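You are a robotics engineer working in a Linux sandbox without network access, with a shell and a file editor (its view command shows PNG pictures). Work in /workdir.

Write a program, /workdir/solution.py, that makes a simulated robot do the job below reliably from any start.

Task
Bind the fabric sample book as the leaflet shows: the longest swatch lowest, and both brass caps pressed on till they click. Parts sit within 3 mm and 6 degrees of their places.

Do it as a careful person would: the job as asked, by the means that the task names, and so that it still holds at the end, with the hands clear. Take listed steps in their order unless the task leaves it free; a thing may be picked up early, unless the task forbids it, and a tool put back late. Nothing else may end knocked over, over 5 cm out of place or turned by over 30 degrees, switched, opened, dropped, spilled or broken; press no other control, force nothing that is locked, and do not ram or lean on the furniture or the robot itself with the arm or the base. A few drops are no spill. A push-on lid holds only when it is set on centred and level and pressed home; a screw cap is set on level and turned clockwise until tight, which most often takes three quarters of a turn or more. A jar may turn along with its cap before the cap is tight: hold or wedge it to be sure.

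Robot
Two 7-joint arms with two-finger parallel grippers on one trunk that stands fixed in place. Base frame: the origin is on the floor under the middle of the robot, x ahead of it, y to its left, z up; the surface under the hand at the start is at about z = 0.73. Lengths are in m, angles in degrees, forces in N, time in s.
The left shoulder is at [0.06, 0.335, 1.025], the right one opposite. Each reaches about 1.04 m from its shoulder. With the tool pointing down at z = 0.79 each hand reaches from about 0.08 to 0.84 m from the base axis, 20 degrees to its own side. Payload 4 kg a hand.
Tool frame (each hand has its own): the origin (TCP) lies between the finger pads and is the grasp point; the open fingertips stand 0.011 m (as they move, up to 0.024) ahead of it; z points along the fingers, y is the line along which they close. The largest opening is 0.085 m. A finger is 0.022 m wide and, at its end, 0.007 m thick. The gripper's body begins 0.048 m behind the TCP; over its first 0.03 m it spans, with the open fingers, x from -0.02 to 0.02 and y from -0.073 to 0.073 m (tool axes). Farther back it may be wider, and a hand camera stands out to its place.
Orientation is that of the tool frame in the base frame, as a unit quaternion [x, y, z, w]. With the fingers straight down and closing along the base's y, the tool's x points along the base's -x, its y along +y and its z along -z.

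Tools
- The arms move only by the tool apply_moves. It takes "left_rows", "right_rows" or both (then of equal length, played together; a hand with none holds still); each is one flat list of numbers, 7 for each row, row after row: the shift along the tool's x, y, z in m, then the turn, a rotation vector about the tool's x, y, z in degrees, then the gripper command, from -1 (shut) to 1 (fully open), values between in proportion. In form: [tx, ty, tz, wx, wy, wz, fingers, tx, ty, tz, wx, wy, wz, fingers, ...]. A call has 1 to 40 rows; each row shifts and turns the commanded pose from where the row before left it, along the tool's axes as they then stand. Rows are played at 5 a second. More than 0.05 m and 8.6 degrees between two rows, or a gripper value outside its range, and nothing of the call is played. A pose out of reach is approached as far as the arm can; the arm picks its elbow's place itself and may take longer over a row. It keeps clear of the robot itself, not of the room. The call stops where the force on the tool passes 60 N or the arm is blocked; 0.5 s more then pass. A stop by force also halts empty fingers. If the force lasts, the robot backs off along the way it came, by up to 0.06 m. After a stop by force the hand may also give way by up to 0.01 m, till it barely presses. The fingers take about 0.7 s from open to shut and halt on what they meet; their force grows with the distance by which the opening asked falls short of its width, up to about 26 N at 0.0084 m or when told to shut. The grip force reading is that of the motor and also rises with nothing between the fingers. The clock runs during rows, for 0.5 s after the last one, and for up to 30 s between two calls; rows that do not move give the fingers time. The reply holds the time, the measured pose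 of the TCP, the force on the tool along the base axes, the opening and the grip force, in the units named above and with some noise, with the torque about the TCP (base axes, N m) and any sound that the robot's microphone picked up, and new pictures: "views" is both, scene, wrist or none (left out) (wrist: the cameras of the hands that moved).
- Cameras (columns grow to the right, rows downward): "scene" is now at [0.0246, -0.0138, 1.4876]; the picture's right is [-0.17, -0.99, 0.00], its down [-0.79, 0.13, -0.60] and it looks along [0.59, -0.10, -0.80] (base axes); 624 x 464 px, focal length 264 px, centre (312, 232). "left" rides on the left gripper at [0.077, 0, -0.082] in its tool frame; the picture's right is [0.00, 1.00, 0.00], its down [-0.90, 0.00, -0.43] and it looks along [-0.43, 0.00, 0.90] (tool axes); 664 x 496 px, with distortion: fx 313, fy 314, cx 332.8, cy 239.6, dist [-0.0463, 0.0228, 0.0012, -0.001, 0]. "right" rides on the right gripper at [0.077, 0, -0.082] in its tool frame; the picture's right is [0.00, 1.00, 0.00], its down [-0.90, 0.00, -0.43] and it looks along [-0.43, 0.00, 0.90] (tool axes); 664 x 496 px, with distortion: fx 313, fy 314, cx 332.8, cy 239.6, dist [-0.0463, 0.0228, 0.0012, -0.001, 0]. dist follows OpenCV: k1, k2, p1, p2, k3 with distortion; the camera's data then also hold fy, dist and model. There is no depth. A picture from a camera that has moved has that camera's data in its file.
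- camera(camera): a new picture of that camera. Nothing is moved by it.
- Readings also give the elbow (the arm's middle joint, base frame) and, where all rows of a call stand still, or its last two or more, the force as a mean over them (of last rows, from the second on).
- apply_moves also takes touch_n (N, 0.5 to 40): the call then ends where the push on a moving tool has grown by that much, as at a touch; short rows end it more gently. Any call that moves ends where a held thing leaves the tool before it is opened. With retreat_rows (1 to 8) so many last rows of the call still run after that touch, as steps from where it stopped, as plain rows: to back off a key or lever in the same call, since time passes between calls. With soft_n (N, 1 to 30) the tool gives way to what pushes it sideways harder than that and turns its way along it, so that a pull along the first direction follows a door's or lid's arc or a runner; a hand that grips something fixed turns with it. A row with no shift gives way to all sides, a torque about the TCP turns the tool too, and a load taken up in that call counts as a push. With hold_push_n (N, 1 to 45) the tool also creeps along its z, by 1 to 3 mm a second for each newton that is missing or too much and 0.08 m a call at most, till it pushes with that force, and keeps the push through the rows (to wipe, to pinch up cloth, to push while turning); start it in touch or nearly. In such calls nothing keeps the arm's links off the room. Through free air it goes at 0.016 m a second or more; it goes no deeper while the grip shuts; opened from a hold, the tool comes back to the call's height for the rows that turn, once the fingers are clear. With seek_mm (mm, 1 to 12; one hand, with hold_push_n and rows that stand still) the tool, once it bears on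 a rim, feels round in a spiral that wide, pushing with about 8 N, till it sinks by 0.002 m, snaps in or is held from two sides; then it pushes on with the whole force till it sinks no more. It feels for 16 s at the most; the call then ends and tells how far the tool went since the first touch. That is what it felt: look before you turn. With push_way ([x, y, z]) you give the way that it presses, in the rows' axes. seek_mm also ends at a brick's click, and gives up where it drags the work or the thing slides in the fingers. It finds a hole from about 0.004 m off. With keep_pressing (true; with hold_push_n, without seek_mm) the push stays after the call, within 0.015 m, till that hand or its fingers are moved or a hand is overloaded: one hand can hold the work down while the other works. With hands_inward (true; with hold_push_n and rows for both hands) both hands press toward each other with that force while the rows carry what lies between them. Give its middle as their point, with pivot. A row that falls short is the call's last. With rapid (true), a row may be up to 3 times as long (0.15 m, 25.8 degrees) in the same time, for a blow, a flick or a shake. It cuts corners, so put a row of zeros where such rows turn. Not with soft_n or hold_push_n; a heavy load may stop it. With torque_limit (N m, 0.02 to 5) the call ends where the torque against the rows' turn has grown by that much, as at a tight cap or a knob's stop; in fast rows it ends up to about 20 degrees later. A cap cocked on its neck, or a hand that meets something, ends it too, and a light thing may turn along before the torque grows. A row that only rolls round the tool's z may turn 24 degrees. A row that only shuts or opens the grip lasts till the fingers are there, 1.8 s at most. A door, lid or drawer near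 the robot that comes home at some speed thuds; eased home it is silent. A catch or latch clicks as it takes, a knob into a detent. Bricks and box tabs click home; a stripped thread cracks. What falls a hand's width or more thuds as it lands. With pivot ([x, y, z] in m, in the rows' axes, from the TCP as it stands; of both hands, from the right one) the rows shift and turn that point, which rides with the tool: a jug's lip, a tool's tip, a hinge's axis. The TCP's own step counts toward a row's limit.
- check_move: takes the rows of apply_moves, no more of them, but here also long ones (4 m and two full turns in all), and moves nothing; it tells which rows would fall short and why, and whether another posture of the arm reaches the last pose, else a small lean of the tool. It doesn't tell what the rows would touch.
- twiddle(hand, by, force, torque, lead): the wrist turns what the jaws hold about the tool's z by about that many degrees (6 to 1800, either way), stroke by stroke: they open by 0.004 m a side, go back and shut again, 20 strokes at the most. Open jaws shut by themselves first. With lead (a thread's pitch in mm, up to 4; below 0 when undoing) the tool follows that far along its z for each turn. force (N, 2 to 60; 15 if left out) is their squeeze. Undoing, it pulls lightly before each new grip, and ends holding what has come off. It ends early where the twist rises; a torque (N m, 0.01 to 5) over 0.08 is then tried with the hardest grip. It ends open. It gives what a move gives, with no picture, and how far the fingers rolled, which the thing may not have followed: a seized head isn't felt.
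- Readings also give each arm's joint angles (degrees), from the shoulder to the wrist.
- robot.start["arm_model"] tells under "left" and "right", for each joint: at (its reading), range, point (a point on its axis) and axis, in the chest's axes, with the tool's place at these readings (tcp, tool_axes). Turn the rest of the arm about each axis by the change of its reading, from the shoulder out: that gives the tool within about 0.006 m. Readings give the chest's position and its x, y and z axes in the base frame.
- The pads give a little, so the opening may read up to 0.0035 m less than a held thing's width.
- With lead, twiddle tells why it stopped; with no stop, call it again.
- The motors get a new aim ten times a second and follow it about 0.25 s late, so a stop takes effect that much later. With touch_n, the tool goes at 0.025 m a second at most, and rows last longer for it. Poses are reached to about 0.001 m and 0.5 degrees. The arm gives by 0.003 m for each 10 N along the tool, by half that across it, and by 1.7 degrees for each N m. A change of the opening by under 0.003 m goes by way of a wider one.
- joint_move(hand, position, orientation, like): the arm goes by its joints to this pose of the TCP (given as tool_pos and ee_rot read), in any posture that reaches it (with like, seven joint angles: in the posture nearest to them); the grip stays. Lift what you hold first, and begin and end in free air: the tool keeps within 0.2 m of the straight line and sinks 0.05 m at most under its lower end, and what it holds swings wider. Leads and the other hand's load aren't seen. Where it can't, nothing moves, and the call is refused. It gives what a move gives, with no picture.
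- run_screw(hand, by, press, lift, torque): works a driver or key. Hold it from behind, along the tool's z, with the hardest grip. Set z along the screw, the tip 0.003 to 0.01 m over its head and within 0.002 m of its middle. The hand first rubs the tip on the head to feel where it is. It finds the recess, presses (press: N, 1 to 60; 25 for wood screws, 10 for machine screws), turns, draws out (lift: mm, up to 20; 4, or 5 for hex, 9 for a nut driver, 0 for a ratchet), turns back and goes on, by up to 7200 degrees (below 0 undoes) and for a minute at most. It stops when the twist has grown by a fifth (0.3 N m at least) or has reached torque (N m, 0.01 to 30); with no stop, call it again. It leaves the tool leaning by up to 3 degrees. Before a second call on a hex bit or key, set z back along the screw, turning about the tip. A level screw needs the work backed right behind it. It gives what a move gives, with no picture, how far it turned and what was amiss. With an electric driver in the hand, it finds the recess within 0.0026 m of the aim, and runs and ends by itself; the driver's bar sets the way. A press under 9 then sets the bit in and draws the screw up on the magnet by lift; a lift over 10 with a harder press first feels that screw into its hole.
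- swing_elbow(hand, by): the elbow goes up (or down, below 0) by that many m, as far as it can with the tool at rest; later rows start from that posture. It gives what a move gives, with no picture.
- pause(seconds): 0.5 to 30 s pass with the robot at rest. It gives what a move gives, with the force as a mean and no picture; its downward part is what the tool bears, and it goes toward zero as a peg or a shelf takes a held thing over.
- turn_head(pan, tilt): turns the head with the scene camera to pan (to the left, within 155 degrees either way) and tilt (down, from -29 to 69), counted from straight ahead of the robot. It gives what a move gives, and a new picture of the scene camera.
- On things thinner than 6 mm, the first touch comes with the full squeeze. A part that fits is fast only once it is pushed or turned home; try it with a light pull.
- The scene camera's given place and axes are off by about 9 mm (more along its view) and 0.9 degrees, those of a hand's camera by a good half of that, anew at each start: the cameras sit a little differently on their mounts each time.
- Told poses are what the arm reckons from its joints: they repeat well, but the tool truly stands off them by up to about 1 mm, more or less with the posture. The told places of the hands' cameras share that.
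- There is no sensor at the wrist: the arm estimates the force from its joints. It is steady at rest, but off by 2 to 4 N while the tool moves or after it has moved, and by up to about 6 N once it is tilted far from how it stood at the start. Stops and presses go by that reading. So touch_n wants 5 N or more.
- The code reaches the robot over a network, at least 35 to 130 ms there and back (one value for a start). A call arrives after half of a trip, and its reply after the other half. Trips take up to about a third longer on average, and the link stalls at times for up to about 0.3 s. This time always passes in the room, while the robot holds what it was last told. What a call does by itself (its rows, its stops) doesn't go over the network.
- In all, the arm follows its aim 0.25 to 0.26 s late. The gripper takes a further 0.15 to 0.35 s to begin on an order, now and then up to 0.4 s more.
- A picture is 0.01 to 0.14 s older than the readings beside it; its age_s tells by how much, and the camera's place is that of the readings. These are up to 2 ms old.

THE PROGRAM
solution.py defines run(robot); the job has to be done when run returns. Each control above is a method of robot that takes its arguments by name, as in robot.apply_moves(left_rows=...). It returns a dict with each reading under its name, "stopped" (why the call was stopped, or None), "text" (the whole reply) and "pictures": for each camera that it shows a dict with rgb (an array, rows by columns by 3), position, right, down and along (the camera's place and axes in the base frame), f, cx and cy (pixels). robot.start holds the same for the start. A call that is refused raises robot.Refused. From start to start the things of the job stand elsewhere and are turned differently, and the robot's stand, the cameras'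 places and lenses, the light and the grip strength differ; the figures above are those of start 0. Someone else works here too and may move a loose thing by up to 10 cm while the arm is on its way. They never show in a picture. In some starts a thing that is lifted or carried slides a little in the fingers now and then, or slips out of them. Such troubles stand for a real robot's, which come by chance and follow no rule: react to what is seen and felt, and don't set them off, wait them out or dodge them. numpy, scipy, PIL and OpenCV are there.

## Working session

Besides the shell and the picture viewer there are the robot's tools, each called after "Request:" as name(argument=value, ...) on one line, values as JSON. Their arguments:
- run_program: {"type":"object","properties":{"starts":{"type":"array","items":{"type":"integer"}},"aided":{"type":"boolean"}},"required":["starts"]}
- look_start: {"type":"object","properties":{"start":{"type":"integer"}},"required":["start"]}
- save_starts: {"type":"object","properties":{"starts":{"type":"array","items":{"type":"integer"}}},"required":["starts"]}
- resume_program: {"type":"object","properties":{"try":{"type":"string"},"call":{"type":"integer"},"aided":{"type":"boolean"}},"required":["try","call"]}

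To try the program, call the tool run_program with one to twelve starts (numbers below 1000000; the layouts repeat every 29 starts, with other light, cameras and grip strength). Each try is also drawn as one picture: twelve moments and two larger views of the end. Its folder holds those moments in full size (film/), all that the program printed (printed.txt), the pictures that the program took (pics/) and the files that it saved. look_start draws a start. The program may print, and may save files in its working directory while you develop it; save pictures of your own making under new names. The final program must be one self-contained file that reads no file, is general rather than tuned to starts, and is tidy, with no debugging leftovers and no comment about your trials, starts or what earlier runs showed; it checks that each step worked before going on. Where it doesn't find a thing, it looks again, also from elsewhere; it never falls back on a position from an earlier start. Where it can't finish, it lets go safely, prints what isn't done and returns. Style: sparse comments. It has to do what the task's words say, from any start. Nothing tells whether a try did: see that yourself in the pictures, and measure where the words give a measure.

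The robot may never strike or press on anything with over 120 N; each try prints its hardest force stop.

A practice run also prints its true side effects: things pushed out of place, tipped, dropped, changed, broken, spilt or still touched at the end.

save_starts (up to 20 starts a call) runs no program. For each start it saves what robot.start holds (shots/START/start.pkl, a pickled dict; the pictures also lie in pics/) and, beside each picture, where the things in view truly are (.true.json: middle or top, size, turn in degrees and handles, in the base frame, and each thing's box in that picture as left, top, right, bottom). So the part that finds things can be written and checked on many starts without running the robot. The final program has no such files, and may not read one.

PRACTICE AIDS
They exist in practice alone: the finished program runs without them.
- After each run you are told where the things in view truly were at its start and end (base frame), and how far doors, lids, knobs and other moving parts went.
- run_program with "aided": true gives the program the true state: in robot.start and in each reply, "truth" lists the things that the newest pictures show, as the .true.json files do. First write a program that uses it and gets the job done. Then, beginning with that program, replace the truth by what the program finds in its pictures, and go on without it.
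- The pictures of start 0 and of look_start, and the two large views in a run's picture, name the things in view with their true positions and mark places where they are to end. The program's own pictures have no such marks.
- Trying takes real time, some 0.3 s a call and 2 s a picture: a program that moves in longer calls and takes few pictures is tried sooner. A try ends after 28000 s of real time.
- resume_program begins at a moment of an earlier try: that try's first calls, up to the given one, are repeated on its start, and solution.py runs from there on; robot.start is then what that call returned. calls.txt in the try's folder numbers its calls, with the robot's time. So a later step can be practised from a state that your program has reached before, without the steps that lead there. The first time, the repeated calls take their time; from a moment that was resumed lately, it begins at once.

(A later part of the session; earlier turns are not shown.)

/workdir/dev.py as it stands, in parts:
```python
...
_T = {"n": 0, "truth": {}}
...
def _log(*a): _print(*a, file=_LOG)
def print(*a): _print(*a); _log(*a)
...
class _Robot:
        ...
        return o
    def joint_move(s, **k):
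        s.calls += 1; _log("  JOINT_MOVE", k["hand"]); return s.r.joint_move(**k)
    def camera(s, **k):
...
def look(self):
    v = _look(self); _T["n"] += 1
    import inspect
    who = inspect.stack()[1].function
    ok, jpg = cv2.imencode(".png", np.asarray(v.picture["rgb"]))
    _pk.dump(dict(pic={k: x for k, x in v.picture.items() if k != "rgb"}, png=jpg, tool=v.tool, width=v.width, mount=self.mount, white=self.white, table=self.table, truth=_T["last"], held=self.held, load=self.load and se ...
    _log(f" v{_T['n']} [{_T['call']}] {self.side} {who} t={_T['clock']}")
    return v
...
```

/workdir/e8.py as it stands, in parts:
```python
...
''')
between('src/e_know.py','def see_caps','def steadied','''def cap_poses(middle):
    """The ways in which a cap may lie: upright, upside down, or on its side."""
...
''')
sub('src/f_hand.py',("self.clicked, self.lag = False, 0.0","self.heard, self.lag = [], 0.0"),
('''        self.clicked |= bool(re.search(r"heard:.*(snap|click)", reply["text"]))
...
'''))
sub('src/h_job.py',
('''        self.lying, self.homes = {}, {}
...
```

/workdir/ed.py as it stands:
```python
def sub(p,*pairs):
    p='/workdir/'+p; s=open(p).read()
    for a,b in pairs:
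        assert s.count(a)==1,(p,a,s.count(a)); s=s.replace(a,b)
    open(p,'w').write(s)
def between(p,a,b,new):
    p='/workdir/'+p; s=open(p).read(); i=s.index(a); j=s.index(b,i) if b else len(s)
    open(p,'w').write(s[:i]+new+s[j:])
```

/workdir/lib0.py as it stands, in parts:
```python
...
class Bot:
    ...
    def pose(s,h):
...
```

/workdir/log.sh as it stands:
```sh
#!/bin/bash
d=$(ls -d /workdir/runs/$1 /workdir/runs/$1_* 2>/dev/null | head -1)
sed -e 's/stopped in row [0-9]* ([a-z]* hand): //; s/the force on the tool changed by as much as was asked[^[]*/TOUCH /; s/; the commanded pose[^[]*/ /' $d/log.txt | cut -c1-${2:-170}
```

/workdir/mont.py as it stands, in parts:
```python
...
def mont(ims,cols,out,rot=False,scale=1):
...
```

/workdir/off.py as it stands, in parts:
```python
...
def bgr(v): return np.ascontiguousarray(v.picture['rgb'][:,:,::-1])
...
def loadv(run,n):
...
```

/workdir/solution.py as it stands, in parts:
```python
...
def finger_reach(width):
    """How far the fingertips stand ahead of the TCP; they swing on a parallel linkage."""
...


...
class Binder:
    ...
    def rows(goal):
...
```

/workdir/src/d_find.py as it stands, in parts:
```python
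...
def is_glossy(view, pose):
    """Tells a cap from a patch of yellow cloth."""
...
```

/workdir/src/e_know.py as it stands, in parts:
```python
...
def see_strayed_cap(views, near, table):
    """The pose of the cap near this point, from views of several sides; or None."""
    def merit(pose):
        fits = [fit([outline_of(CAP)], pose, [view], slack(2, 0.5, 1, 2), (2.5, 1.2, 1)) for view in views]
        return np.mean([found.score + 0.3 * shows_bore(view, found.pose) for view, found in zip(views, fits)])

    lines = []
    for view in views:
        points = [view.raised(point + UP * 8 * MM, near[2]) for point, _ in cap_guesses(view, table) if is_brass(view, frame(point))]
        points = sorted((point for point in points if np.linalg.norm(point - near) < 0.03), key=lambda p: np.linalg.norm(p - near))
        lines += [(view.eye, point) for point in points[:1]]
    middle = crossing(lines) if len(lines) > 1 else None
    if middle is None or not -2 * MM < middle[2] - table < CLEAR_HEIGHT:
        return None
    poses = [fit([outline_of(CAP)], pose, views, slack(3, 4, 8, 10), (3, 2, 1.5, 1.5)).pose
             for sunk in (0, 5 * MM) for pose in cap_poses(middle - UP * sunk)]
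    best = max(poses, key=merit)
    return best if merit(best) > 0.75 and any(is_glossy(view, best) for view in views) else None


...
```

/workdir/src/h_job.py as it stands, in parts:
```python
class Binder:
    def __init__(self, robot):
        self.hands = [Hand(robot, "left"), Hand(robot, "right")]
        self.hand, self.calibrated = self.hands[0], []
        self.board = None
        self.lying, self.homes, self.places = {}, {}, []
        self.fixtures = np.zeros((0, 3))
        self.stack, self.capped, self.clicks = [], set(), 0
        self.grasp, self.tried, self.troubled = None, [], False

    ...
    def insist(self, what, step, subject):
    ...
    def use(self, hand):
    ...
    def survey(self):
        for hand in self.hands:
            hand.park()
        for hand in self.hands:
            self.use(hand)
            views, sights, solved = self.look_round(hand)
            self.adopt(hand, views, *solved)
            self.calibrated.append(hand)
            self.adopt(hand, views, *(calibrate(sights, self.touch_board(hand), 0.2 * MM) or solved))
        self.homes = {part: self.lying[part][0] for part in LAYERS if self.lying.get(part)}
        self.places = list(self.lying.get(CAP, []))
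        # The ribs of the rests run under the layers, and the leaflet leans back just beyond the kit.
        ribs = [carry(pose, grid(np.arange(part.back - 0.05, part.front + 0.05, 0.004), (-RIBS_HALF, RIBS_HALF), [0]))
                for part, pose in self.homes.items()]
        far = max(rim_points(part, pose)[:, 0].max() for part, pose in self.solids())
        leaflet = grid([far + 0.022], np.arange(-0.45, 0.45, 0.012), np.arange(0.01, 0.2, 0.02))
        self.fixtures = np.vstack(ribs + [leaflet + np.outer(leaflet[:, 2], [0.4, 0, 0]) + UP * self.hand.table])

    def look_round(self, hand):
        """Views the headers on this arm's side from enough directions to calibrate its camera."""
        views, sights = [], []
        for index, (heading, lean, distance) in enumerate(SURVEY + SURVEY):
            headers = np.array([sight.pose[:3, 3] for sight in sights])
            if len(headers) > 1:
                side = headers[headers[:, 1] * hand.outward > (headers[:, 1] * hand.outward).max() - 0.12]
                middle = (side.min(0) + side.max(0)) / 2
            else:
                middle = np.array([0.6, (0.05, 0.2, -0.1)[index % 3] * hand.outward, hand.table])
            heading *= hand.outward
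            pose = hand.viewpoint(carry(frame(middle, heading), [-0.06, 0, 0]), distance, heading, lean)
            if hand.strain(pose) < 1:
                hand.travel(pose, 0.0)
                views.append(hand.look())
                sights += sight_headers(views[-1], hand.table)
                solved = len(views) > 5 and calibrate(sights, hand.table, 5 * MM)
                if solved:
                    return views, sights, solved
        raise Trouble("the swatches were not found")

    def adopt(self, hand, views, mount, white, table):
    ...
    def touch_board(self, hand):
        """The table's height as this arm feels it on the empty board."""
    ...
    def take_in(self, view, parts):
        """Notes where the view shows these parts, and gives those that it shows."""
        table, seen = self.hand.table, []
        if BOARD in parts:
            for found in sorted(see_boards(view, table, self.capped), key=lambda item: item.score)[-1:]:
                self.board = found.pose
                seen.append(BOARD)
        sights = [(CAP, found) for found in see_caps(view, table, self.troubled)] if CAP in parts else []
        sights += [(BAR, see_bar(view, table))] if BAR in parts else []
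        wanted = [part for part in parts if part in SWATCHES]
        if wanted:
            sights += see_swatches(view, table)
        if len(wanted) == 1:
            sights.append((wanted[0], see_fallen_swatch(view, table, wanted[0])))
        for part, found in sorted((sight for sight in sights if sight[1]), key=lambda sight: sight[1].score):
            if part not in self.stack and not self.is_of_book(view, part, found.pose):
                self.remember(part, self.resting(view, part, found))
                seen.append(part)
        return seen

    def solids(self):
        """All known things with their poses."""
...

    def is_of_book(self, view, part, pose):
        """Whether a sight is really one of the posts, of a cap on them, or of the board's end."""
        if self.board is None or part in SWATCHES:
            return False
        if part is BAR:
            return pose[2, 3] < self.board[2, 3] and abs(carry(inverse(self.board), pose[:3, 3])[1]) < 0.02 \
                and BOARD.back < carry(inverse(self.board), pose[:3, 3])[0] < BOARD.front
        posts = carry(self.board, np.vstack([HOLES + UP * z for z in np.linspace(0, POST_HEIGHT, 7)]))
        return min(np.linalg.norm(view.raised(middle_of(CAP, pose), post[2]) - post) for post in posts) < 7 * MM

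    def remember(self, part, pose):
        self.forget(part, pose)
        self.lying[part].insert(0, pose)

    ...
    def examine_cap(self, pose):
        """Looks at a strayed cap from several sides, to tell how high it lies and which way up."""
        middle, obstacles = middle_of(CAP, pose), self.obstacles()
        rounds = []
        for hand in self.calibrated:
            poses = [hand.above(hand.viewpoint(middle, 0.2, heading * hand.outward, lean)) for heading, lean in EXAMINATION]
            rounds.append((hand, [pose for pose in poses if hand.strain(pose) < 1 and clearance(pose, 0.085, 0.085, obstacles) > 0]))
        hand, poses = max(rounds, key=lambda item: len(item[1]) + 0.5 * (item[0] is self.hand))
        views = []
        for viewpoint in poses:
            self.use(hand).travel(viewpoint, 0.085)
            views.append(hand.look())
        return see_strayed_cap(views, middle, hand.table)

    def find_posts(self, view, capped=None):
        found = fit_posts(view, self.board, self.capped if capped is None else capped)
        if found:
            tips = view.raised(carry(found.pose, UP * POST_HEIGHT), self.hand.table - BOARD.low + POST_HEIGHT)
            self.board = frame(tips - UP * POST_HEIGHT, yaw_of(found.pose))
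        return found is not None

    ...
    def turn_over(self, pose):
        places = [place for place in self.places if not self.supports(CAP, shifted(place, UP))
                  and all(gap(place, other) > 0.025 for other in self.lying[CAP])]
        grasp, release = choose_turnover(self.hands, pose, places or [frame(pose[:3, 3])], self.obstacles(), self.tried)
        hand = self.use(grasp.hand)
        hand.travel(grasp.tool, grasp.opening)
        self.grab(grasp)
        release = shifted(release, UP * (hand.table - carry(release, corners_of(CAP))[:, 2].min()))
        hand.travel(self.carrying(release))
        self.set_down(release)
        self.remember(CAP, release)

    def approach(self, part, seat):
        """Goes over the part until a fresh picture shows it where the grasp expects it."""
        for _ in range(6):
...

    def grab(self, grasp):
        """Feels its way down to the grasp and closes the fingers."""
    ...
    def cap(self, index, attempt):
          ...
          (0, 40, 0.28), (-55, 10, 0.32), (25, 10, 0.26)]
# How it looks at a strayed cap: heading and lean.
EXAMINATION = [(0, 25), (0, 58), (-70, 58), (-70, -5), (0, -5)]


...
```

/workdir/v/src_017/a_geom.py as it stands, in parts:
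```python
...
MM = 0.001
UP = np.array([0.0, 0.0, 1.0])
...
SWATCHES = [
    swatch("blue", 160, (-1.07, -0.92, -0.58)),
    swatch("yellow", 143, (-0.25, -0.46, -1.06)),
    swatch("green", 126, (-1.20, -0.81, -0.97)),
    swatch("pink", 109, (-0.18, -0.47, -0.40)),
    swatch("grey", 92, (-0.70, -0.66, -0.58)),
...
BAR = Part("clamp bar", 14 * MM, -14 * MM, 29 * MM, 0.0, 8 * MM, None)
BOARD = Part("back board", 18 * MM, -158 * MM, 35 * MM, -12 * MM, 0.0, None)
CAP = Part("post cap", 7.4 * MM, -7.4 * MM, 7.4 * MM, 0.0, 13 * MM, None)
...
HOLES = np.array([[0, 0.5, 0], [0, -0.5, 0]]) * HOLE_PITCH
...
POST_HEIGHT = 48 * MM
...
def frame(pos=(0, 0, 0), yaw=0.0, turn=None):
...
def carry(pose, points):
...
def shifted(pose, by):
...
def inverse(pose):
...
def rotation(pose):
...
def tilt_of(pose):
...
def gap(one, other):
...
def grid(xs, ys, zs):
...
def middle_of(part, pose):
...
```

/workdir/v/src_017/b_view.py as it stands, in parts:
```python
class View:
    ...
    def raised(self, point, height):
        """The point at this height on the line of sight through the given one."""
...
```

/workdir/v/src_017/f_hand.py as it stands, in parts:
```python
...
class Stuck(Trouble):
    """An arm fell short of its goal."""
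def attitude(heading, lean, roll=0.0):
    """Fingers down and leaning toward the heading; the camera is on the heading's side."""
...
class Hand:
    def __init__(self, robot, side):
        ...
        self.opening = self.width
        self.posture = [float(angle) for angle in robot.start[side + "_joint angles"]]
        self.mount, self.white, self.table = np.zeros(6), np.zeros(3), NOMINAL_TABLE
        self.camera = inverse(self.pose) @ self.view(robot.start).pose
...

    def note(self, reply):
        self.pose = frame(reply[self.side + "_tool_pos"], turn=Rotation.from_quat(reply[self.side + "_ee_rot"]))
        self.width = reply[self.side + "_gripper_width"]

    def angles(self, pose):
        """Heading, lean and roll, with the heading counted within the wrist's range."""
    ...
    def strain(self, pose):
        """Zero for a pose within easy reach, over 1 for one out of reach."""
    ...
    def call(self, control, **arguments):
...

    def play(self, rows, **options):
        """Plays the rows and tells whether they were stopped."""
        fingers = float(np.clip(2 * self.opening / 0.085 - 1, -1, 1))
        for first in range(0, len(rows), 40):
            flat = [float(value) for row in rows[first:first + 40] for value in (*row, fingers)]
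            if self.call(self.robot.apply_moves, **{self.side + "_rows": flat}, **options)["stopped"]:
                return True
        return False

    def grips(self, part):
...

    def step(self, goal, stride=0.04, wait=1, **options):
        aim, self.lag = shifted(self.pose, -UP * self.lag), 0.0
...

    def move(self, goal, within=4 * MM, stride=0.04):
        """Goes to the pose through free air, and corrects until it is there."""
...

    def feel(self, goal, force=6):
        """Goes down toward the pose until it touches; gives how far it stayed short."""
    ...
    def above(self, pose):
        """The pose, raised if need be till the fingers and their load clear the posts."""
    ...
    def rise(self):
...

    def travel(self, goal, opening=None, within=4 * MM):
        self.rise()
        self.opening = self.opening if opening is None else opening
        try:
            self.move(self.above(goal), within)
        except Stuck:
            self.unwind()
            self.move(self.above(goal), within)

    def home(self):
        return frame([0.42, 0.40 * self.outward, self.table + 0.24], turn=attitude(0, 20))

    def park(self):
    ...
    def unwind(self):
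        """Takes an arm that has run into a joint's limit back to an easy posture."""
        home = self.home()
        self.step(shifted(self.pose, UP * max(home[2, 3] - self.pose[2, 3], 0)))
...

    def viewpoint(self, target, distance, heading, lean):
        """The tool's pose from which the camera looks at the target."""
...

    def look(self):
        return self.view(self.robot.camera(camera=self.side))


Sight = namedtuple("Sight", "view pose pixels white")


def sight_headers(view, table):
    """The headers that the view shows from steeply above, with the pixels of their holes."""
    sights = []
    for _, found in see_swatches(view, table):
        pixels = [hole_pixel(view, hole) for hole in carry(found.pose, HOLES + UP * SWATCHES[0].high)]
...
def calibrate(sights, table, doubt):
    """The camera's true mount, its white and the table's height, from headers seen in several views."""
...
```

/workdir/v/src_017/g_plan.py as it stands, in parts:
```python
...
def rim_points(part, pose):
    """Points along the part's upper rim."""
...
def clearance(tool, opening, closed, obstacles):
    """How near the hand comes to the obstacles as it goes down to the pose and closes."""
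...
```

```bash
cd /workdir && python - <<'E'
from ed import *
sub('src/f_hand.py',
('''        self.posture = [float(angle) for angle in robot.start[side + "_joint angles"]]
''','''        self.posture = self.joints
'''),
('''        self.width = reply[self.side + "_gripper_width"]
''','''        self.width = reply[self.side + "_gripper_width"]
        self.joints = [float(angle) for angle in reply[self.side + "_joint angles"]]
'''),
('''    def play(self, rows, **options):
        """Plays the rows and tells whether they were stopped."""
        fingers = float(np.clip(2 * self.opening / 0.085 - 1, -1, 1))
        for first in range(0, len(rows), 40):
            flat = [float(value) for row in rows[first:first + 40] for value in (*row, fingers)]
            if self.call(self.robot.apply_moves, **{self.side + "_rows": flat}, **options)["stopped"]:
                return True
        return False
''','''    def order(self, rows):
        fingers = np.clip(2 * self.opening / 0.085 - 1, -1, 1)
        return {self.side + "_rows": [float(value) for row in rows for value in (*row, fingers)]}

    def play(self, rows, **options):
        """Plays the rows and tells whether they were stopped."""
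        return any(self.call(self.robot.apply_moves, **self.order(rows[first:first + 40]), **options)["stopped"]
                   for first in range(0, len(rows), 40))
'''))
between('src/f_hand.py','    def step(self','    def move(self','''    def rows_to(self, goal, stride, turn):
        aim = shifted(self.pose, -UP * self.lag)
        start, end = self.angles(aim), self.angles(goal)
        count = int(max(gap(aim, goal) / stride, np.abs(end - start).sum() / turn)) + 1
        way = [frame(aim[:3, 3] + share * (goal - aim)[:3, 3], turn=attitude(*(start + share * (end - start))))
               for share in np.linspace(0, 1, count + 1)]
        steps = [inverse(before) @ after for before, after in zip(way, way[1:])]
        return [np.r_[step[:3, 3], np.degrees(rotation(step).as_rotvec())] for step in steps]

    def reaches(self, goal):
        """Whether the arm gets there from its present posture."""
        text = self.robot.check_move(**self.order(self.rows_to(goal, 0.08, 20)))["text"]
        return all(float(way) < 5 * MM and float(turn) < 4 for way, turn in re.findall(r"short by ([\\d.]+) m and ([\\d.]+) deg", text))

    def step(self, goal, stride=0.04, wait=1, **options):
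        rows, self.lag = self.rows_to(goal, stride, 8), 0.0
        return self.play(rows + [np.zeros(6)] * wait, **options)

''')
between('src/f_hand.py','    def travel(self','    def home(self','''    def travel(self, goal, opening=None, within=4 * MM):
        """Goes over the goal at a clear height, from an easy posture if need be."""
        self.rise()
        self.opening = self.opening if opening is None else opening
        goal, wrist_flipped = self.above(goal), self.joints[5] * self.posture[5] < 0
        if wrist_flipped or not self.reaches(goal):
            self.unwind()
            if not self.reaches(goal):
                raise Stuck(f"the {self.side} arm cannot reach that far")
        self.move(goal, within)

''')
sub('src/f_hand.py',('''        """Takes an arm that has run into a joint's limit back to an easy posture."""
''',''),
('''    def look(self):
        return self.view(self.robot.camera(camera=self.side))
''','''    def look(self):
        return self.view(self.robot.camera(camera=self.side))

    def look_from(self, pose, opening):
        """The view from this pose, or None if the arm does not get there."""
        with contextlib.suppress(Stuck):
            if self.strain(pose) < 1:
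                self.travel(pose, opening)
                return self.look()
        return None
'''))
sub('src/e_know.py',('''    return best if merit(best) > 0.75 and any(is_glossy(view, best) for view in views) else None
''','''    if merit(best) < 0.75 or not any(is_glossy(view, best) for view in views):
        return None
    return best if tilt_of(best) > 10 else frame(middle_of(CAP, best) - UP * CAP.high / 2)
'''))
sub('src/h_job.py',
('''        self.lying, self.homes, self.places = {}, {}, []
        self.fixtures = np.zeros((0, 3))
''','''        self.lying, self.homes, self.places, self.mirages = {}, {}, [], []
        self.fixtures, self.bounds = np.zeros((0, 3)), np.outer([-np.inf, np.inf], [1, 1, 1])
'''),
('''        for hand in self.hands:
            hand.park()
        for hand in self.hands:
            self.use(hand)
            views, sights, solved = self.look_round(hand)
            self.adopt(hand, views, *solved)
            self.calibrated.append(hand)
            self.adopt(hand, views, *(calibrate(sights, self.touch_board(hand), 0.2 * MM) or solved))
''','''        for hand in self.hands:
            self.insist(f"make out the kit with the {hand.side} camera", self.prepare, hand)
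'''),
('''        far = max(rim_points(part, pose)[:, 0].max() for part, pose in self.solids())
        leaflet = grid([far + 0.022], np.arange(-0.45, 0.45, 0.012), np.arange(0.01, 0.2, 0.02))
        self.fixtures = np.vstack(ribs + [leaflet + np.outer(leaflet[:, 2], [0.4, 0, 0]) + UP * self.hand.table])

''','''        kit = np.vstack([rim_points(part, pose) for part, pose in self.solids()])
        self.bounds = np.array([kit.min(0), kit.max(0)])
        leaflet = grid([self.bounds[1, 0] + 0.022], np.arange(-0.45, 0.45, 0.012), np.arange(0.01, 0.2, 0.02))
        self.fixtures = np.vstack(ribs + [leaflet + np.outer(leaflet[:, 2], [0.4, 0, 0]) + UP * self.hand.table])

    def prepare(self, hand, _):
        """Calibrates the hand's camera, and notes the things that it sees meanwhile."""
        self.use(hand).park()
        views, sights, solved = self.look_round(hand)
        self.adopt(hand, views, *solved)
        self.calibrated = self.hands[:self.hands.index(hand) + 1]
        self.adopt(hand, views, *(calibrate(sights, self.touch_board(hand), 0.2 * MM) or solved))

'''),
('''            pose = hand.viewpoint(carry(frame(middle, heading), [-0.06, 0, 0]), distance, heading, lean)
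            if hand.strain(pose) < 1:
                hand.travel(pose, 0.0)
                views.append(hand.look())
                sights += sight_headers(views[-1], hand.table)
''','''            view = hand.look_from(hand.viewpoint(carry(frame(middle, heading), [-0.06, 0, 0]), distance, heading, lean), 0.0)
            if view:
                views.append(view)
                sights += sight_headers(view, hand.table)
'''),
("            if part not in self.stack and not self.is_of_book(view, part, found.pose):","            if part not in self.stack and not self.is_false(view, part, found.pose):"),
('''                if hand.strain(pose) < 1:
                    self.use(hand).travel(pose, 0.085)
                    if part in self.take_in(hand.look(), [part, BOARD]):
                        return
''','''                view = self.use(hand).look_from(pose, 0.085)
                if view and part in self.take_in(view, [part, BOARD]):
                    return
        self.mirages = []
'''),
('''        hand = self.use(grasp.hand)
        hand.travel(grasp.tool, grasp.opening)
        self.grab(grasp)
''','''        hand = self.go_over(grasp)
        self.grab(grasp)
'''),
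('''            hand = self.use(grasp.hand)
            hand.travel(grasp.tool, grasp.opening)
            view = hand.look()
''','''            view = self.go_over(grasp).look()
'''),
('''    def approach(self, part, seat):''','''    def go_over(self, grasp):
        self.tried.append(grasp.tool)
        self.use(grasp.hand).travel(grasp.tool, grasp.opening)
        self.tried.pop()
        return grasp.hand

    def approach(self, part, seat):'''),
('''# How it looks at a strayed cap: heading and lean.
EXAMINATION = [(0, 25), (0, 58), (-70, 58), (-70, -5), (0, -5)]
''','''# From where it looks at a strayed cap.
EXAMINATION = np.array([(0, 0, 0), (-0.1, 0, 0), (0, 0.11, 0), (0.08, 0, 0), (0, -0.11, 0)])
'''))
between('src/h_job.py','    def is_of_book','    def remember','''    def is_false(self, view, part, pose):
        """Whether a sight is really one of the book, of the leaflet, or of something already found to be no cap."""
        if self.board is None or part in SWATCHES:
            return False
        if part is BAR:
            x, y, z = carry(inverse(self.board), pose[:3, 3])
            return z < 0 and abs(y) < 0.02 and BOARD.back < x < BOARD.front
        others = [*carry(self.board, np.vstack([HOLES + UP * z for z in np.linspace(0, POST_HEIGHT, 7)])), *self.mirages]
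        return pose[0, 3] > self.bounds[1, 0] + 0.05 \\
            or min(np.linalg.norm(view.raised(middle_of(CAP, pose), other[2]) - other) for other in others) < 7 * MM

''')
between('src/h_job.py','        rounds = []\n','    def find_posts','''        spots = [spot for spot in middle + EXAMINATION if spot[1] == middle[1] or self.bounds[0, 1] < spot[1] < self.bounds[1, 1]]
        rounds = []
        for hand in self.hands:
            poses = [hand.above(hand.viewpoint(spot, 0.17, 0, 25)) for spot in spots]
            rounds.append((hand, [pose for pose in poses if hand.strain(pose) < 1 and clearance(pose, 0.085, 0.085, obstacles) > 0]))
        hand, poses = max(rounds, key=lambda item: len(item[1]) + 0.5 * (item[0] is self.hand))
        views = [self.use(hand).look_from(viewpoint, 0.085) for viewpoint in poses]
        found = see_strayed_cap([view for view in views if view], middle, hand.table)
        if found is None:
            self.mirages.append(middle)
        return found

''')
sub('dev.py',('''    def joint_move(s, **k):''','''    def check_move(s, **k):
        o = s.r.check_move(**k); s.calls += 1
        if "short" in o["text"]: _log("  CHECK", o["text"][:220])
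        return o
    def joint_move(s, **k):'''),
('''    who = inspect.stack()[1].function
''','''    who = inspect.stack()[1].function
    if who == "look_from": who = [f.function for f in inspect.stack()[2:4] if f.function != "<listcomp>"][0]
'''),
('''{self.side} {who} t={_T['clock']}")''','''{self.side} {who} t={_T['clock']} j={[int(j) for j in self.joints]}")'''))
E
sed -n '/def prepare/,/def look_round/p' src/h_job.py; ./build.sh "{'swatch': 0.5, 'bar': 1}" 1
```

```text
    def prepare(self, hand, _):
        """Calibrates the hand's camera, and notes the things that it sees meanwhile."""
        self.use(hand).park()
        views, sights, solved = self.look_round(hand)
        self.adopt(hand, views, *solved)
        self.calibrated = self.hands[:self.hands.index(hand) + 1]
        self.adopt(hand, views, *(calibrate(sights, self.touch_board(hand), 0.2 * MM) or solved))

    def look_round(self, hand):
1671 solution.py
```

Request:
run_program(starts=[25,31,32,33], aided=true)

```text
start 25: the program ran to its end; ended at 199 s after 140 calls; force stops 0; side effects: none; picture: runs/019_start25/film.png
truly, at the start (base frame, m): sample book back board middle [0.564, 0.038, 0.76], turned -95.0 degrees; blue twill swatch middle [0.717, -0.065, 0.744], turned -92.0 degrees; yellow tweed swatch middle [0.745, 0.21, 0.744], turned -92.0 degrees; green velvet swatch middle [0.573, -0.136, 0.744], turned -92.0 degrees; pink linen swatch middle [0.585, 0.141, 0.744], turned -92.0 degrees; grey wool swatch middle [0.58, 0.217, 0.744], turned -92.0 degrees; red canvas swatch middle [0.713, -0.141, 0.744], turned -92.0 degrees; teal corduroy swatch middle [0.555, -0.06, 0.744], turned -92.0 degrees; sample book clamp bar middle [0.702, 0.136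, 0.746], turned -92.0 degrees; brass post cap middle [0.486, 0.177, 0.736], turned 64.0 degrees; brass post cap middle [0.637, 0.271, 0.736], turned 48.0 degrees; ribbed card rest middle [0.674, 0.175, 0.736], turned -92.0 degrees; ribbed card rest middle [0.654, -0.101, 0.736], turned -92.0 degrees
truly, at the end (base frame, m): sample book back board middle [0.565, 0.038, 0.76], turned -95.0 degrees; blue twill swatch middle [0.568, 0.038, 0.744], turned -95.0 degrees; yellow tweed swatch middle [0.577, 0.037, 0.749], turned -95.0 degrees; green velvet swatch middle [0.564, -0.03, 0.742], turned -92.0 degrees; pink linen swatch middle [0.585, 0.141, 0.744], turned -92.0 degrees; grey wool swatch middle [0.58, 0.217, 0.744], turned -92.0 degrees; red canvas swatch middle [0.713, -0.141, 0.744], turned -92.0 degrees; teal corduroy swatch middle [0.555, -0.057, 0.749], turned -92.0 degrees; sample book clamp bar middle [0.702, 0.136, 0.746], turned -92.0 degrees; brass post cap middle [0.637, 0.271, 0.736], turned 48.0 degrees; ribbed card rest middle [0.654, -0.101, 0.736], turned -92.0 degrees; ribbed card rest middle [0.674, 0.175, 0.736], turned -92.0 degrees; sample book leaflet middle [0.942, 0.052, 0.863], turned -90.0 degrees
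Trying again to put the green swatch on the posts: PRACTICE drop of the green swatch in row 2 of 6.
Trying again to put the green swatch on the posts: it lies where no arm can take it.
Trying again to put the green swatch on the posts: it lies where no arm can take it.
Trying again to put the green swatch on the posts: it lies where no arm can take it.
Trying again to put the green swatch on the posts: it lies where no arm can take it.
Trying again to put the green swatch on the posts: it lies where no arm can take it.
Trying again to put the green swatch on the posts: it lies where no arm can take it.
Trying again to put the green swatch on the posts: it lies where no arm can take it.
Not finished: could not put the green swatch on the posts.
calls 140 pictures 30 cpu 52 clock 199.1

start 31: the program ran to its end; ended at 168 s after 106 calls; force stops 0; side effects: none; picture: runs/019_start31/film.png
truly, at the start (base frame, m): sample book back board middle [0.67, -0.061, 0.76], turned -90.0 degrees; blue twill swatch middle [0.664, -0.173, 0.744], turned -79.0 degrees; yellow tweed swatch middle [0.653, 0.114, 0.744], turned -90.0 degrees; green velvet swatch middle [0.538, -0.274, 0.744], turned -79.0 degrees; pink linen swatch middle [0.497, 0.037, 0.744], turned -90.0 degrees; grey wool swatch middle [0.488, 0.113, 0.744], turned -90.0 degrees; red canvas swatch middle [0.675, -0.248, 0.744], turned -79.0 degrees; teal corduroy swatch middle [0.504, -0.203, 0.744], turned -79.0 degrees; sample book clamp bar middle [0.614, 0.038, 0.746], turned -90.0 degrees; brass post cap middle [0.596, 0.167, 0.736], turned 0.0 degrees; brass post cap middle [0.497, -0.058, 0.736], turned 171.0 degrees; ribbed card rest middle [0.61, -0.222, 0.736],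 turned -79.0 degrees; black screw foot middle [0.665, -0.485, 0.841], turned -90.0 degrees; brass leg ferrule middle [0.665, -0.485, 0.826], turned -90.0 degrees; white leg bead middle [0.665, -0.485, 0.815], turned -90.0 degrees; grey leg baluster middle [0.665, -0.485, 0.796], turned -90.0 degrees
truly, at the end (base frame, m): sample book back board middle [0.617, -0.062, 0.76], turned -89.0 degrees; blue twill swatch middle [0.657, -0.133, 0.735], turned -81.0 degrees; yellow tweed swatch middle [0.653, 0.114, 0.744], turned -90.0 degrees; green velvet swatch middle [0.538, -0.274, 0.744], turned -79.0 degrees; pink linen swatch middle [0.497, 0.037, 0.744], turned -90.0 degrees; red canvas swatch middle [0.675, -0.248, 0.744], turned -79.0 degrees; sample book clamp bar middle [0.614, 0.038, 0.746], turned -90.0 degrees; brass post cap middle [0.596, 0.167, 0.736], turned 0.0 degrees; brass post cap middle [0.497, -0.058, 0.736], turned 171.0 degrees; ribbed card rest middle [0.584, 0.076, 0.736], turned -90.0 degrees; sample book leaflet middle [0.892, -0.048, 0.863], turned -90.0 degrees; ribbed card rest middle [0.61, -0.222, 0.736], turned -79.0 degrees; new beech bobbin middle [0.725, -0.355, 0.742], turned -90.0 degrees
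Trying again to put the blue swatch on the posts: PRACTICE drop of the blue swatch in row 0 of 4.
Trying again to put the blue swatch on the posts: it lies where no arm can take it.
Trying again to put the blue swatch on the posts: the fingers met something beside the blue swatch.
Trying again to put the blue swatch on the posts: it lies where no arm can take it.
Trying again to put the blue swatch on the posts: it lies where no arm can take it.
Trying again to put the blue swatch on the posts: it lies where no arm can take it.
Trying again to put the blue swatch on the posts: it lies where no arm can take it.
Trying again to put the blue swatch on the posts: it lies where no arm can take it.
Not finished: could not put the blue swatch on the posts.
calls 106 pictures 25 cpu 53 clock 167.7

start 32: the program ran to its end; ended at 513 s after 426 calls; force stops 0; side effects: none; picture: runs/019_start32/film.png
truly, at the start (base frame, m): sample book back board middle [0.659, 0.052, 0.76], turned -91.0 degrees; blue twill swatch middle [0.685, -0.049, 0.744], turned -87.0 degrees; yellow tweed swatch middle [0.689, 0.222, 0.744], turned -87.0 degrees; green velvet swatch middle [0.547, -0.132, 0.744], turned -87.0 degrees; pink linen swatch middle [0.536, 0.138, 0.744], turned -87.0 degrees; grey wool swatch middle [0.524, 0.214, 0.744], turned -87.0 degrees; red canvas swatch middle [0.687, -0.125, 0.744], turned -87.0 degrees; teal corduroy swatch middle [0.523, -0.058, 0.744], turned -87.0 degrees; sample book clamp bar middle [0.652, 0.144, 0.746], turned -87.0 degrees; brass post cap middle [0.439, 0.003, 0.736], turned -156.0 degrees; brass post cap middle [0.521, 0.039, 0.736], turned -38.0 degrees; ribbed card rest middle [0.625, -0.09,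 0.736], turned -87.0 degrees; black screw foot middle [0.665, -0.385, 0.841], turned -90.0 degrees; brass leg ferrule middle [0.665, -0.385, 0.826], turned -90.0 degrees; white leg bead middle [0.665, -0.385, 0.815], turned -90.0 degrees; ribbed card rest middle [0.621, 0.18, 0.736], turned -87.0 degrees
truly, at the end (base frame, m): sample book back board middle [0.663, 0.054, 0.76], turned -90.0 degrees; blue twill swatch middle [0.666, 0.054, 0.744], turned -90.0 degrees; yellow tweed swatch middle [0.675, 0.054, 0.749], turned -90.0 degrees; green velvet swatch middle [0.683, 0.054, 0.753], turned -90.0 degrees; pink linen swatch middle [0.692, 0.054, 0.758], turned -90.0 degrees; grey wool swatch middle [0.7, 0.054, 0.762], turned -90.0 degrees; red canvas swatch middle [0.708, 0.054, 0.767], turned -90.0 degrees; teal corduroy swatch middle [0.717, 0.054, 0.771], turned -90.0 degrees; sample book clamp bar middle [0.733, 0.054, 0.777], turned -90.0 degrees; brass post cap middle [0.733, 0.069, 0.789], turned -154.0 degrees; brass post cap middle [0.734, 0.039, 0.789], turned -38.0 degrees; black screw foot middle [0.665, -0.385, 0.841], turned -90.0 degrees; white leg bead middle [0.665, -0.385, 0.815], turned -90.0 degrees; ribbed card rest middle [0.621, 0.18, 0.736], turned -87.0 degrees; ribbed card rest middle [0.625, -0.09, 0.736], turned -87.0 degrees; grey leg baluster middle [0.665, -0.385, 0.796], turned -90.0 degrees
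Trying again to put the yellow swatch on the posts: PRACTICE drop of the yellow swatch in row 3 of 5.
Trying again to put the green swatch on the posts: the green swatch slipped out of the fingers.
Trying again to put the pink swatch on the posts: PRACTICE drop of the pink swatch in row 3 of 5.
Trying again to put the red swatch on the posts: PRACTICE drop of the red swatch in row 3 of 4.
Trying again to put the teal swatch on the posts: PRACTICE drop of the teal swatch in row 0 of 3.
Trying again to put the clamp bar on the posts: PRACTICE drop of the clamp bar in row 0 of 3.
The book is bound.
calls 426 pictures 85 cpu 67 clock 513.2

start 33: the program ran to its end; ended at 415 s after 351 calls; force stops 0; side effects: none; picture: runs/019_start33/film.png
truly, at the start (base frame, m): sample book back board middle [0.642, 0.002, 0.76], turned -90.0 degrees; blue twill swatch middle [0.683, -0.075, 0.744], turned -90.0 degrees; yellow tweed swatch middle [0.654, 0.173, 0.744], turned -86.0 degrees; green velvet swatch middle [0.54, -0.15, 0.744], turned -90.0 degrees; pink linen swatch middle [0.503, 0.085, 0.744], turned -86.0 degrees; grey wool swatch middle [0.489, 0.16, 0.744], turned -86.0 degrees; red canvas swatch middle [0.68, -0.151, 0.744], turned -90.0 degrees; teal corduroy swatch middle [0.521, -0.074, 0.744], turned -90.0 degrees; sample book clamp bar middle [0.62, 0.094, 0.746], turned -86.0 degrees; brass post cap middle [0.59, -0.253, 0.736], turned 13.0 degrees; brass post cap middle [0.654, -0.254, 0.736], turned -112.0 degrees; ribbed card rest middle [0.587, 0.13, 0.736], turned -86.0 degrees; ribbed card rest middle [0.621, -0.113, 0.736], turned -90.0 degrees; black screw foot middle [0.665, -0.435, 0.841], turned -90.0 degrees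; brass leg ferrule middle [0.665, -0.435, 0.826], turned -90.0 degrees; white leg bead middle [0.665, -0.435, 0.815], turned -90.0 degrees
truly, at the end (base frame, m): sample book back board middle [0.644, 0.001, 0.76], turned -90.0 degrees; blue twill swatch middle [0.647, 0.0, 0.744], turned -89.0 degrees; yellow tweed swatch middle [0.655, 0.0, 0.749], turned -89.0 degrees; green velvet swatch middle [0.664, 0.0, 0.753], turned -89.0 degrees; pink linen swatch middle [0.672, 0.001, 0.758], turned -89.0 degrees; grey wool swatch middle [0.681, 0.001, 0.762], turned -89.0 degrees; red canvas swatch middle [0.689, 0.001, 0.767], turned -89.0 degrees; teal corduroy swatch middle [0.698, 0.001, 0.771], turned -90.0 degrees; sample book clamp bar middle [0.714, 0.002, 0.777], turned -89.0 degrees; brass post cap middle [0.714, -0.014, 0.789], turned 12.0 degrees; brass post cap middle [0.714, 0.016, 0.789], turned -107.0 degrees; ribbed card rest middle [0.621, -0.113, 0.736], turned -90.0 degrees; ribbed card rest middle [0.587, 0.13, 0.736], turned -86.0 degrees; sample book leaflet middle [0.892, 0.002, 0.863], turned -90.0 degrees; new beech bobbin middle [0.725, -0.305, 0.742], turned -90.0 degrees
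Trying again to put the pink swatch on the posts: PRACTICE drop of the pink swatch in row 1 of 6.
Trying again to put the clamp bar on the posts: PRACTICE drop of the clamp bar in row 2 of 3.
The book is bound.
calls 351 pictures 67 cpu 58 clock 414.9
```

```bash
cd /workdir && for r in 019_start25 019_start31; do echo == $r; ./log.sh $r 200 | sed -n '/PRACTICE/,$p' | head -32; done; cat show.py; ls runs/019_start25/v0*.pkl | tail -2; ls runs/019_start31/v0*.pkl | tail -2
```

```text
== 019_start25
Trying again to put the green swatch on the posts: PRACTICE drop of the green swatch in row 2 of 6.
  MOVED green velvet swatch [ 0.573 -0.136  0.744] -> [ 0.564 -0.03   0.742] -2.0 23
 v24 [120] right view_of_book t=182.0 j=[56, 49, 27, 80, -7, 37, -40]
    find_posts True () [636.2  32.7 741.2] [-4.8  0.   0. ]
    misfit None
Trying again to put the green swatch on the posts: it lies where no arm can take it.
 v25 [123] right view_of_book t=184.4 j=[56, 50, 27, 80, -7, 37, -40]
    find_posts True () [635.9  32.4 741.2] [-5.  0.  0.]
    misfit None
Trying again to put the green swatch on the posts: it lies where no arm can take it.
 v26 [126] right view_of_book t=186.6 j=[56, 50, 27, 79, -7, 38, -40]
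    find_posts True () [636.   32.7 741.2] [-4.9  0.   0. ]
    misfit None
Trying again to put the green swatch on the posts: it lies where no arm can take it.
 v27 [129] right view_of_book t=188.8 j=[56, 50, 27, 80, -7, 37, -41]
    find_posts True () [636.   32.5 741.2] [-4.8  0.   0. ]
    misfit None
Trying again to put the green swatch on the posts: it lies where no arm can take it.
 v28 [132] right view_of_book t=191.2 j=[56, 49, 27, 80, -7, 37, -40]
    find_posts True () [636.1  32.4 741.2] [-5.  0.  0.]
    misfit None
Trying again to put the green swatch on the posts: it lies where no arm can take it.
 v29 [135] right view_of_book t=193.6 j=[56, 50, 27, 80, -7, 37, -40]
    find_posts True () [635.8  32.7 741.2] [-4.9  0.   0. ]
    misfit None
Trying again to put the green swatch on the posts: it lies where no arm can take it.
 v30 [138] right view_of_book t=195.9 j=[56, 50, 27, 80, -7, 37, -40]
    find_posts True () [635.9  32.7 741.2] [-4.8  0.   0. ]
    misfit None
Trying again to put the green swatch on the posts: it lies where no arm can take it.
Not finished: could not put the green swatch on the posts.
calls 140 pictures 30 cpu 52 clock 199.1
== 019_start31
Trying again to put the blue swatch on the posts: PRACTICE drop of the blue swatch in row 0 of 4.
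  MOVED blue twill swatch [ 0.664 -0.173  0.744] -> [ 0.657 -0.133  0.735] 9.0 5
 v17 [76] right view_of_book t=137.9 j=[-126, -67, -111, 71, -66, 56, 13]
    find_posts False () [740.8 -60.3 741.3] [0.4 0.  0. ]
 v18 [79] right approach t=140.7 j=[-133, -62, -115, 75, -57, 73, 26]
Trying again to put the blue swatch on the posts: it lies where no arm can take it.
 v19 [82] right view_of_book t=142.9 j=[-126, -67, -111, 72, -66, 56, 13]
    find_posts False () [740.8 -60.3 741.3] [0.4 0.  0. ]
 v20 [85] right approach t=146.4 j=[-121, -60, -117, 107, -114, 36, 78]
    approach blue swatch right [ 722.7 -122.5  732.7] [ 8.8 -1.  -4.2] ang [12. 42. -6.] open 0.056 truth [([0.657, -0.133, 0.735], 9.0, 5)]
    feel short -0.1 off [-0.4 -0.1]
  [88] right stop=TOUCH [] at [0.6598, -0.1305, 0.7615] F=[0.6, -1.4, 1.3] w=0.0568
    feel short 5.4 off [ 1.1 -0. ]
Trying again to put the blue swatch on the posts: the fingers met something beside the blue swatch.
Trying again to put the blue swatch on the posts: it lies where no arm can take it.
 v21 [92] right view_of_book t=155.4 j=[-126, -66, -113, 71, -64, 56, 12]
    find_posts False () [740.8 -60.3 741.3] [0.4 0.  0. ]
Trying again to put the blue swatch on the posts: it lies where no arm can take it.
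 v22 [95] right view_of_book t=157.7 j=[-126, -66, -113, 72, -64, 55, 12]
    find_posts False () [740.8 -60.3 741.3] [0.4 0.  0. ]
Trying again to put the blue swatch on the posts: it lies where no arm can take it.
 v23 [98] right view_of_book t=160.2 j=[-126, -66, -113, 72, -64, 55, 12]
    find_posts False () [740.8 -60.3 741.3] [0.4 0.  0. ]
Trying again to put the blue swatch on the posts: it lies where no arm can take it.
 v24 [101] right view_of_book t=162.6 j=[-126, -66, -113, 71, -64, 55, 12]
    find_posts False () [740.8 -60.3 741.3] [0.4 0.  0. ]
 v25 [104] right approach t=165.4 j=[-132, -59, -119, 83, -65, 52, 34]
Trying again to put the blue swatch on the posts: it lies where no arm can take it.
Not finished: could not put the blue swatch on the posts.
calls 106 pictures 25 cpu 53 clock 167.7
from off import *
run=sys.argv[1]; ns=[int(a) for a in sys.argv[2].split(',')]; crop=len(sys.argv)>3
ims=[]
for n in ns:
    v=loadv(run,n); im=cv2.rotate(bgr(v),cv2.ROTATE_180)
    if crop: im=np.ascontiguousarray(im[110:400,150:510])
    cv2.putText(im,f"{n} {v.d['who']}",(4,16),0,0.6,(0,255,0),2); ims.append(im)
mont(ims,min(len(ims),4 if crop else 3),'v/a.png',scale=1 if crop or len(ims)<3 else 0.75)
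runs/019_start25/v029.pkl
runs/019_start25/v030.pkl
runs/019_start31/v024.pkl
runs/019_start31/v025.pkl
```

```bash
cd /workdir && python - <<'E'
from off import *
mont([bgr(loadv(r,n)) for r,n in (('019_start25',24),('019_start31',17),('019_start31',18),('019_start31',20))],2,'v/a.png')
E
./log.sh 019_start31 200 | sed -n '1,/PRACTICE/p' | cut -c1-150; grep -n CHECK runs/019_*/log.txt | cut -c1-250
```

```text
 v1 [7] left look_round t=15.0 j=[32, 21, -11, 97, 30, 46, -61]
 v2 [10] left look_round t=18.5 j=[-11, 47, -45, 77, 21, 59, 49]
 v3 [13] left look_round t=21.5 j=[-4, 30, -24, 130, 5, -14, 15]
  JOINT_MOVE left
 v4 [18] left look_round t=31.1 j=[-115, -55, -111, 90, -56, 60, 14]
 v5 [21] left look_round t=33.7 j=[-98, -68, -89, 74, -47, 75, -47]
 v6 [24] left look_round t=36.1 j=[-127, -74, -95, 33, -56, 102, -95]
    adopt left [3.4 1.1 0.6] [-0.19 -0.33  0.03] table 0.7290 known [('red', 1), ('clamp', 1), ('green', 1), ('post', 2), ('blue', 1), ('teal', 1), ('
 v7 [27] left view_of_book t=47.0 j=[-123, -73, -108, 51, -62, 64, -9]
    find_posts True () [739.9 -61.2 741. ] [0.4 0.  0. ]
  [30] left stop=TOUCH [] at [0.655, -0.0617, 0.7673] F=[-1.0, 0.0, 0.8] w=0.0
    feel short 8.6 off [-0.4  0.2]
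    adopt left [3.4 1.1 0.4] [-0.19 -0.33  0.04] table 0.7293 known [('red', 1), ('clamp', 1), ('green', 1), ('post', 2), ('blue', 1), ('teal', 1), ('
 v8 [36] right look_round t=69.6 j=[27, 22, -19, 98, 34, 47, -64]
 v9 [39] right look_round t=73.1 j=[-31, 54, -62, 77, 35, 65, 52]
 v10 [42] right look_round t=75.9 j=[-42, 35, -42, 129, 28, -5, 16]
  JOINT_MOVE right
 v11 [47] right look_round t=83.7 j=[-128, -48, -114, 100, -56, 54, 34]
 v12 [50] right look_round t=86.4 j=[-100, -63, -88, 95, -49, 61, -28]
 v13 [53] right look_round t=88.9 j=[-125, -72, -93, 60, -53, 90, -73]
    adopt right [ 3.4  4.7 -3.8] [ 0.27  0.39 -0.11] table 0.7297 known [('red', 1), ('clamp', 1), ('green', 1), ('post', 2), ('blue', 1), ('teal', 1)
  MOVED sample book back board [ 0.67  -0.061  0.76 ] -> [ 0.617 -0.062  0.76 ] 1.0 0
 v14 [56] right view_of_book t=103.1 j=[-126, -66, -112, 71, -65, 56, 12]
    find_posts False () [740.8 -60.4 741.7] [0.4 0.  0. ]
 v15 [59] right view_of_book t=105.0 j=[-119, -63, -112, 83, -66, 52, 17]
    find_posts True () [686.1 -61.2 741.7] [0.3 0.  0. ]
  [62] right stop=TOUCH [] at [0.5966, -0.0619, 0.7656] F=[-0.5, -0.3, 2.3] w=0.0
    feel short 7.5 off [ 0.5 -0.2]
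    adopt right [ 3.5  4.6 -3.5] [ 0.25  0.38 -0.12] table 0.7293 known [('red', 1), ('clamp', 1), ('green', 1), ('post', 2), ('blue', 1), ('teal', 1)
 v16 [66] right approach t=126.3 j=[-138, -63, -116, 76, -69, 57, 39]
    approach blue swatch right [ 729.  -160.6  741.3] [10.3  0.   0. ] ang [10. 20. -0.] open 0.066 truth [([0.664, -0.173, 0.744], 11.0, 0)]
    feel short -0.1 off [ 0.8 -0.5]
    feel short -0.3 off [ 0.4 -0.6]
    shut to 0.0460: 0.05
Trying again to put the blue swatch on the posts: PRACTICE drop of the blue swatch in row 0 of 4.
runs/019_start25/log.txt:1:  CHECK left hand would fall short: row 5, 6, 7, 8, 9, 10, 11 (row 5: joint 6, 7 at its end (1 is at the shoulder); short by 0.008 m and 17.0 degrees; another posture of the arm reaches the last pose)
runs/019_start32/log.txt:223:  CHECK left hand would fall short: row 2 (row 2: the arm would meet the robot's body; short by 0.028 m and 0.0 degrees; another posture of the arm reaches the last pose)
```

View /workdir/v/a.png

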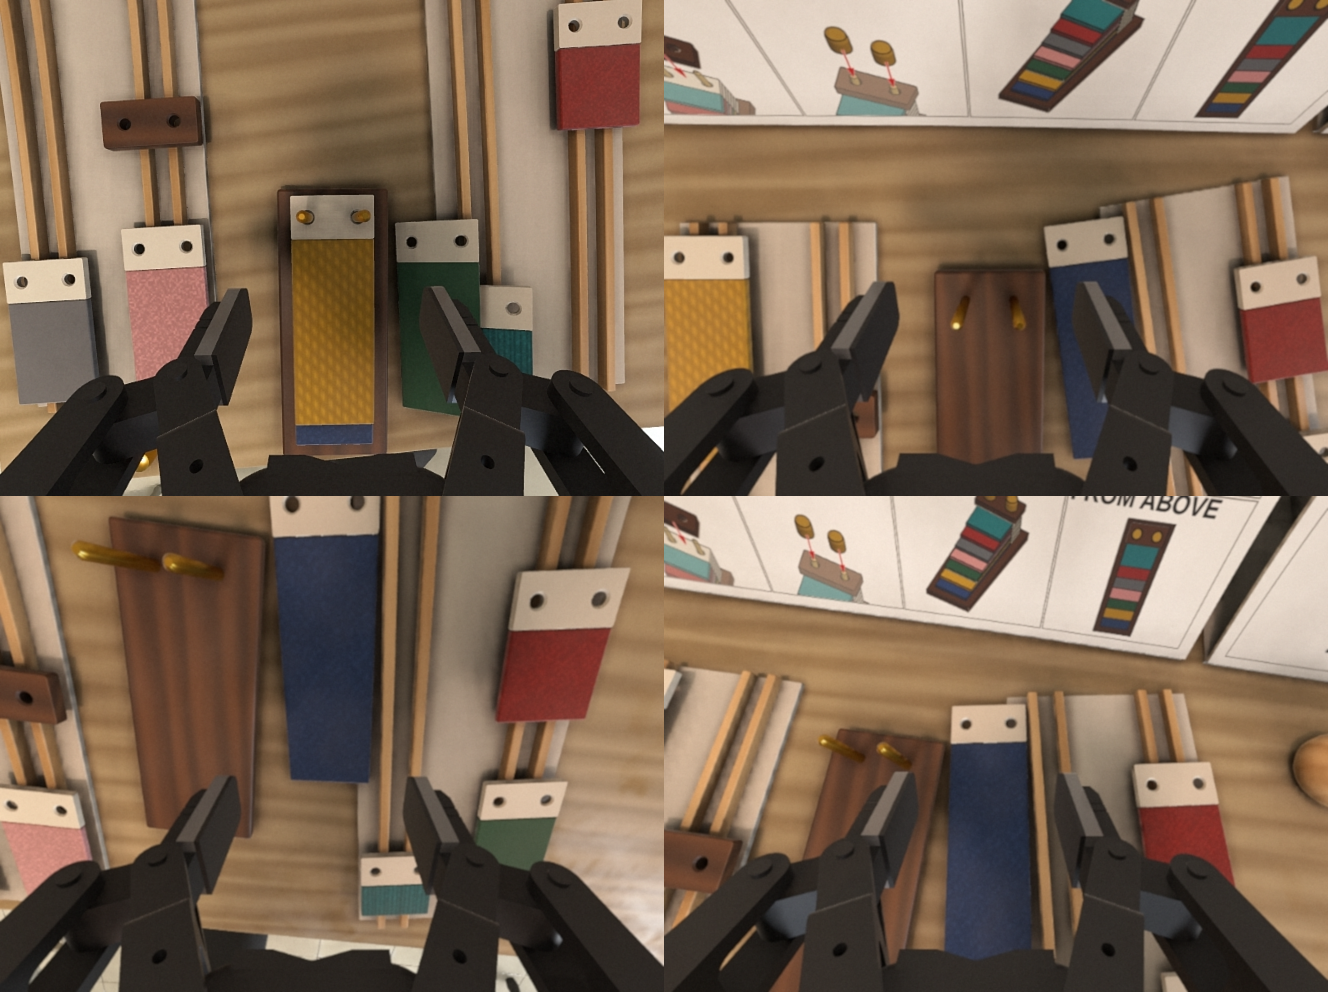

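```bash
cd /workdir && python - <<'E'
from ed import *
sub('src/f_hand.py',
('''        self.posture = self.joints
''','''        self.posture = self.joints[:6] + [0.0]
'''),
("self.joints[5] * self.posture[5] < 0","self.joints[5] * np.sign(self.posture[5]) < -25"))
E
sed -n 70,80p runs/019_start31/calls.txt; cat src/[a-z]_*.py > solution.py && cat >> solution.py <<'E'

def run(robot):
    np.set_printoptions(suppress=True, precision=3)
    h = Hand(robot, "right")
    def truth(show=("blue", "board", "rest", "teal")):
        T = robot.camera(camera="right")["truth"]
        print("   ", [(t["name"][:12], t["centre"], t["yaw"] + 90, t["tilt"]) for t in T if any(s in t["name"] for s in show)])
        return [t for t in T if "blue" in t["name"]][0]
    for force, way in ((4, (-0.03, 0, 0)), (8, (0.03, 0, 0)), (6, (0, 0.015, 0)), (6, (0, -0.007, 0))):
        t = truth()
        P = frame(np.array(t["centre"]) + UP * 0.002, t["yaw"] + 90)
        turn = frame(turn=attitude(t["yaw"] + 90, 10))
        tool = shifted(turn, P[:3, 3] - carry(turn, [-0.011, 0, finger_reach(0.014)]))
        h.travel(tool, 0.014)
        print("short", h.feel(shifted(tool, -UP * 0.004)))
        down = [float(v) for v in h.pose[:3, :3].T @ -UP]
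        before = h.pose
        print(h.step(shifted(h.pose, P[:3, :3] @ way), 0.004, hold_push_n=force, push_way=down), (h.pose - before)[:3, 3], robot.pause(seconds=0.5)["right_force"])
        h.rise()
    truth()
E
```

```text
70 133.4 s apply_moves
71 135.0 s apply_moves
72 135.0 s check_move
73 136.8 s apply_moves
74 136.8 s check_move
75 137.9 s apply_moves
76 137.9 s camera
77 139.2 s check_move
78 140.7 s apply_moves
79 140.8 s camera
80 141.2 s check_move
```

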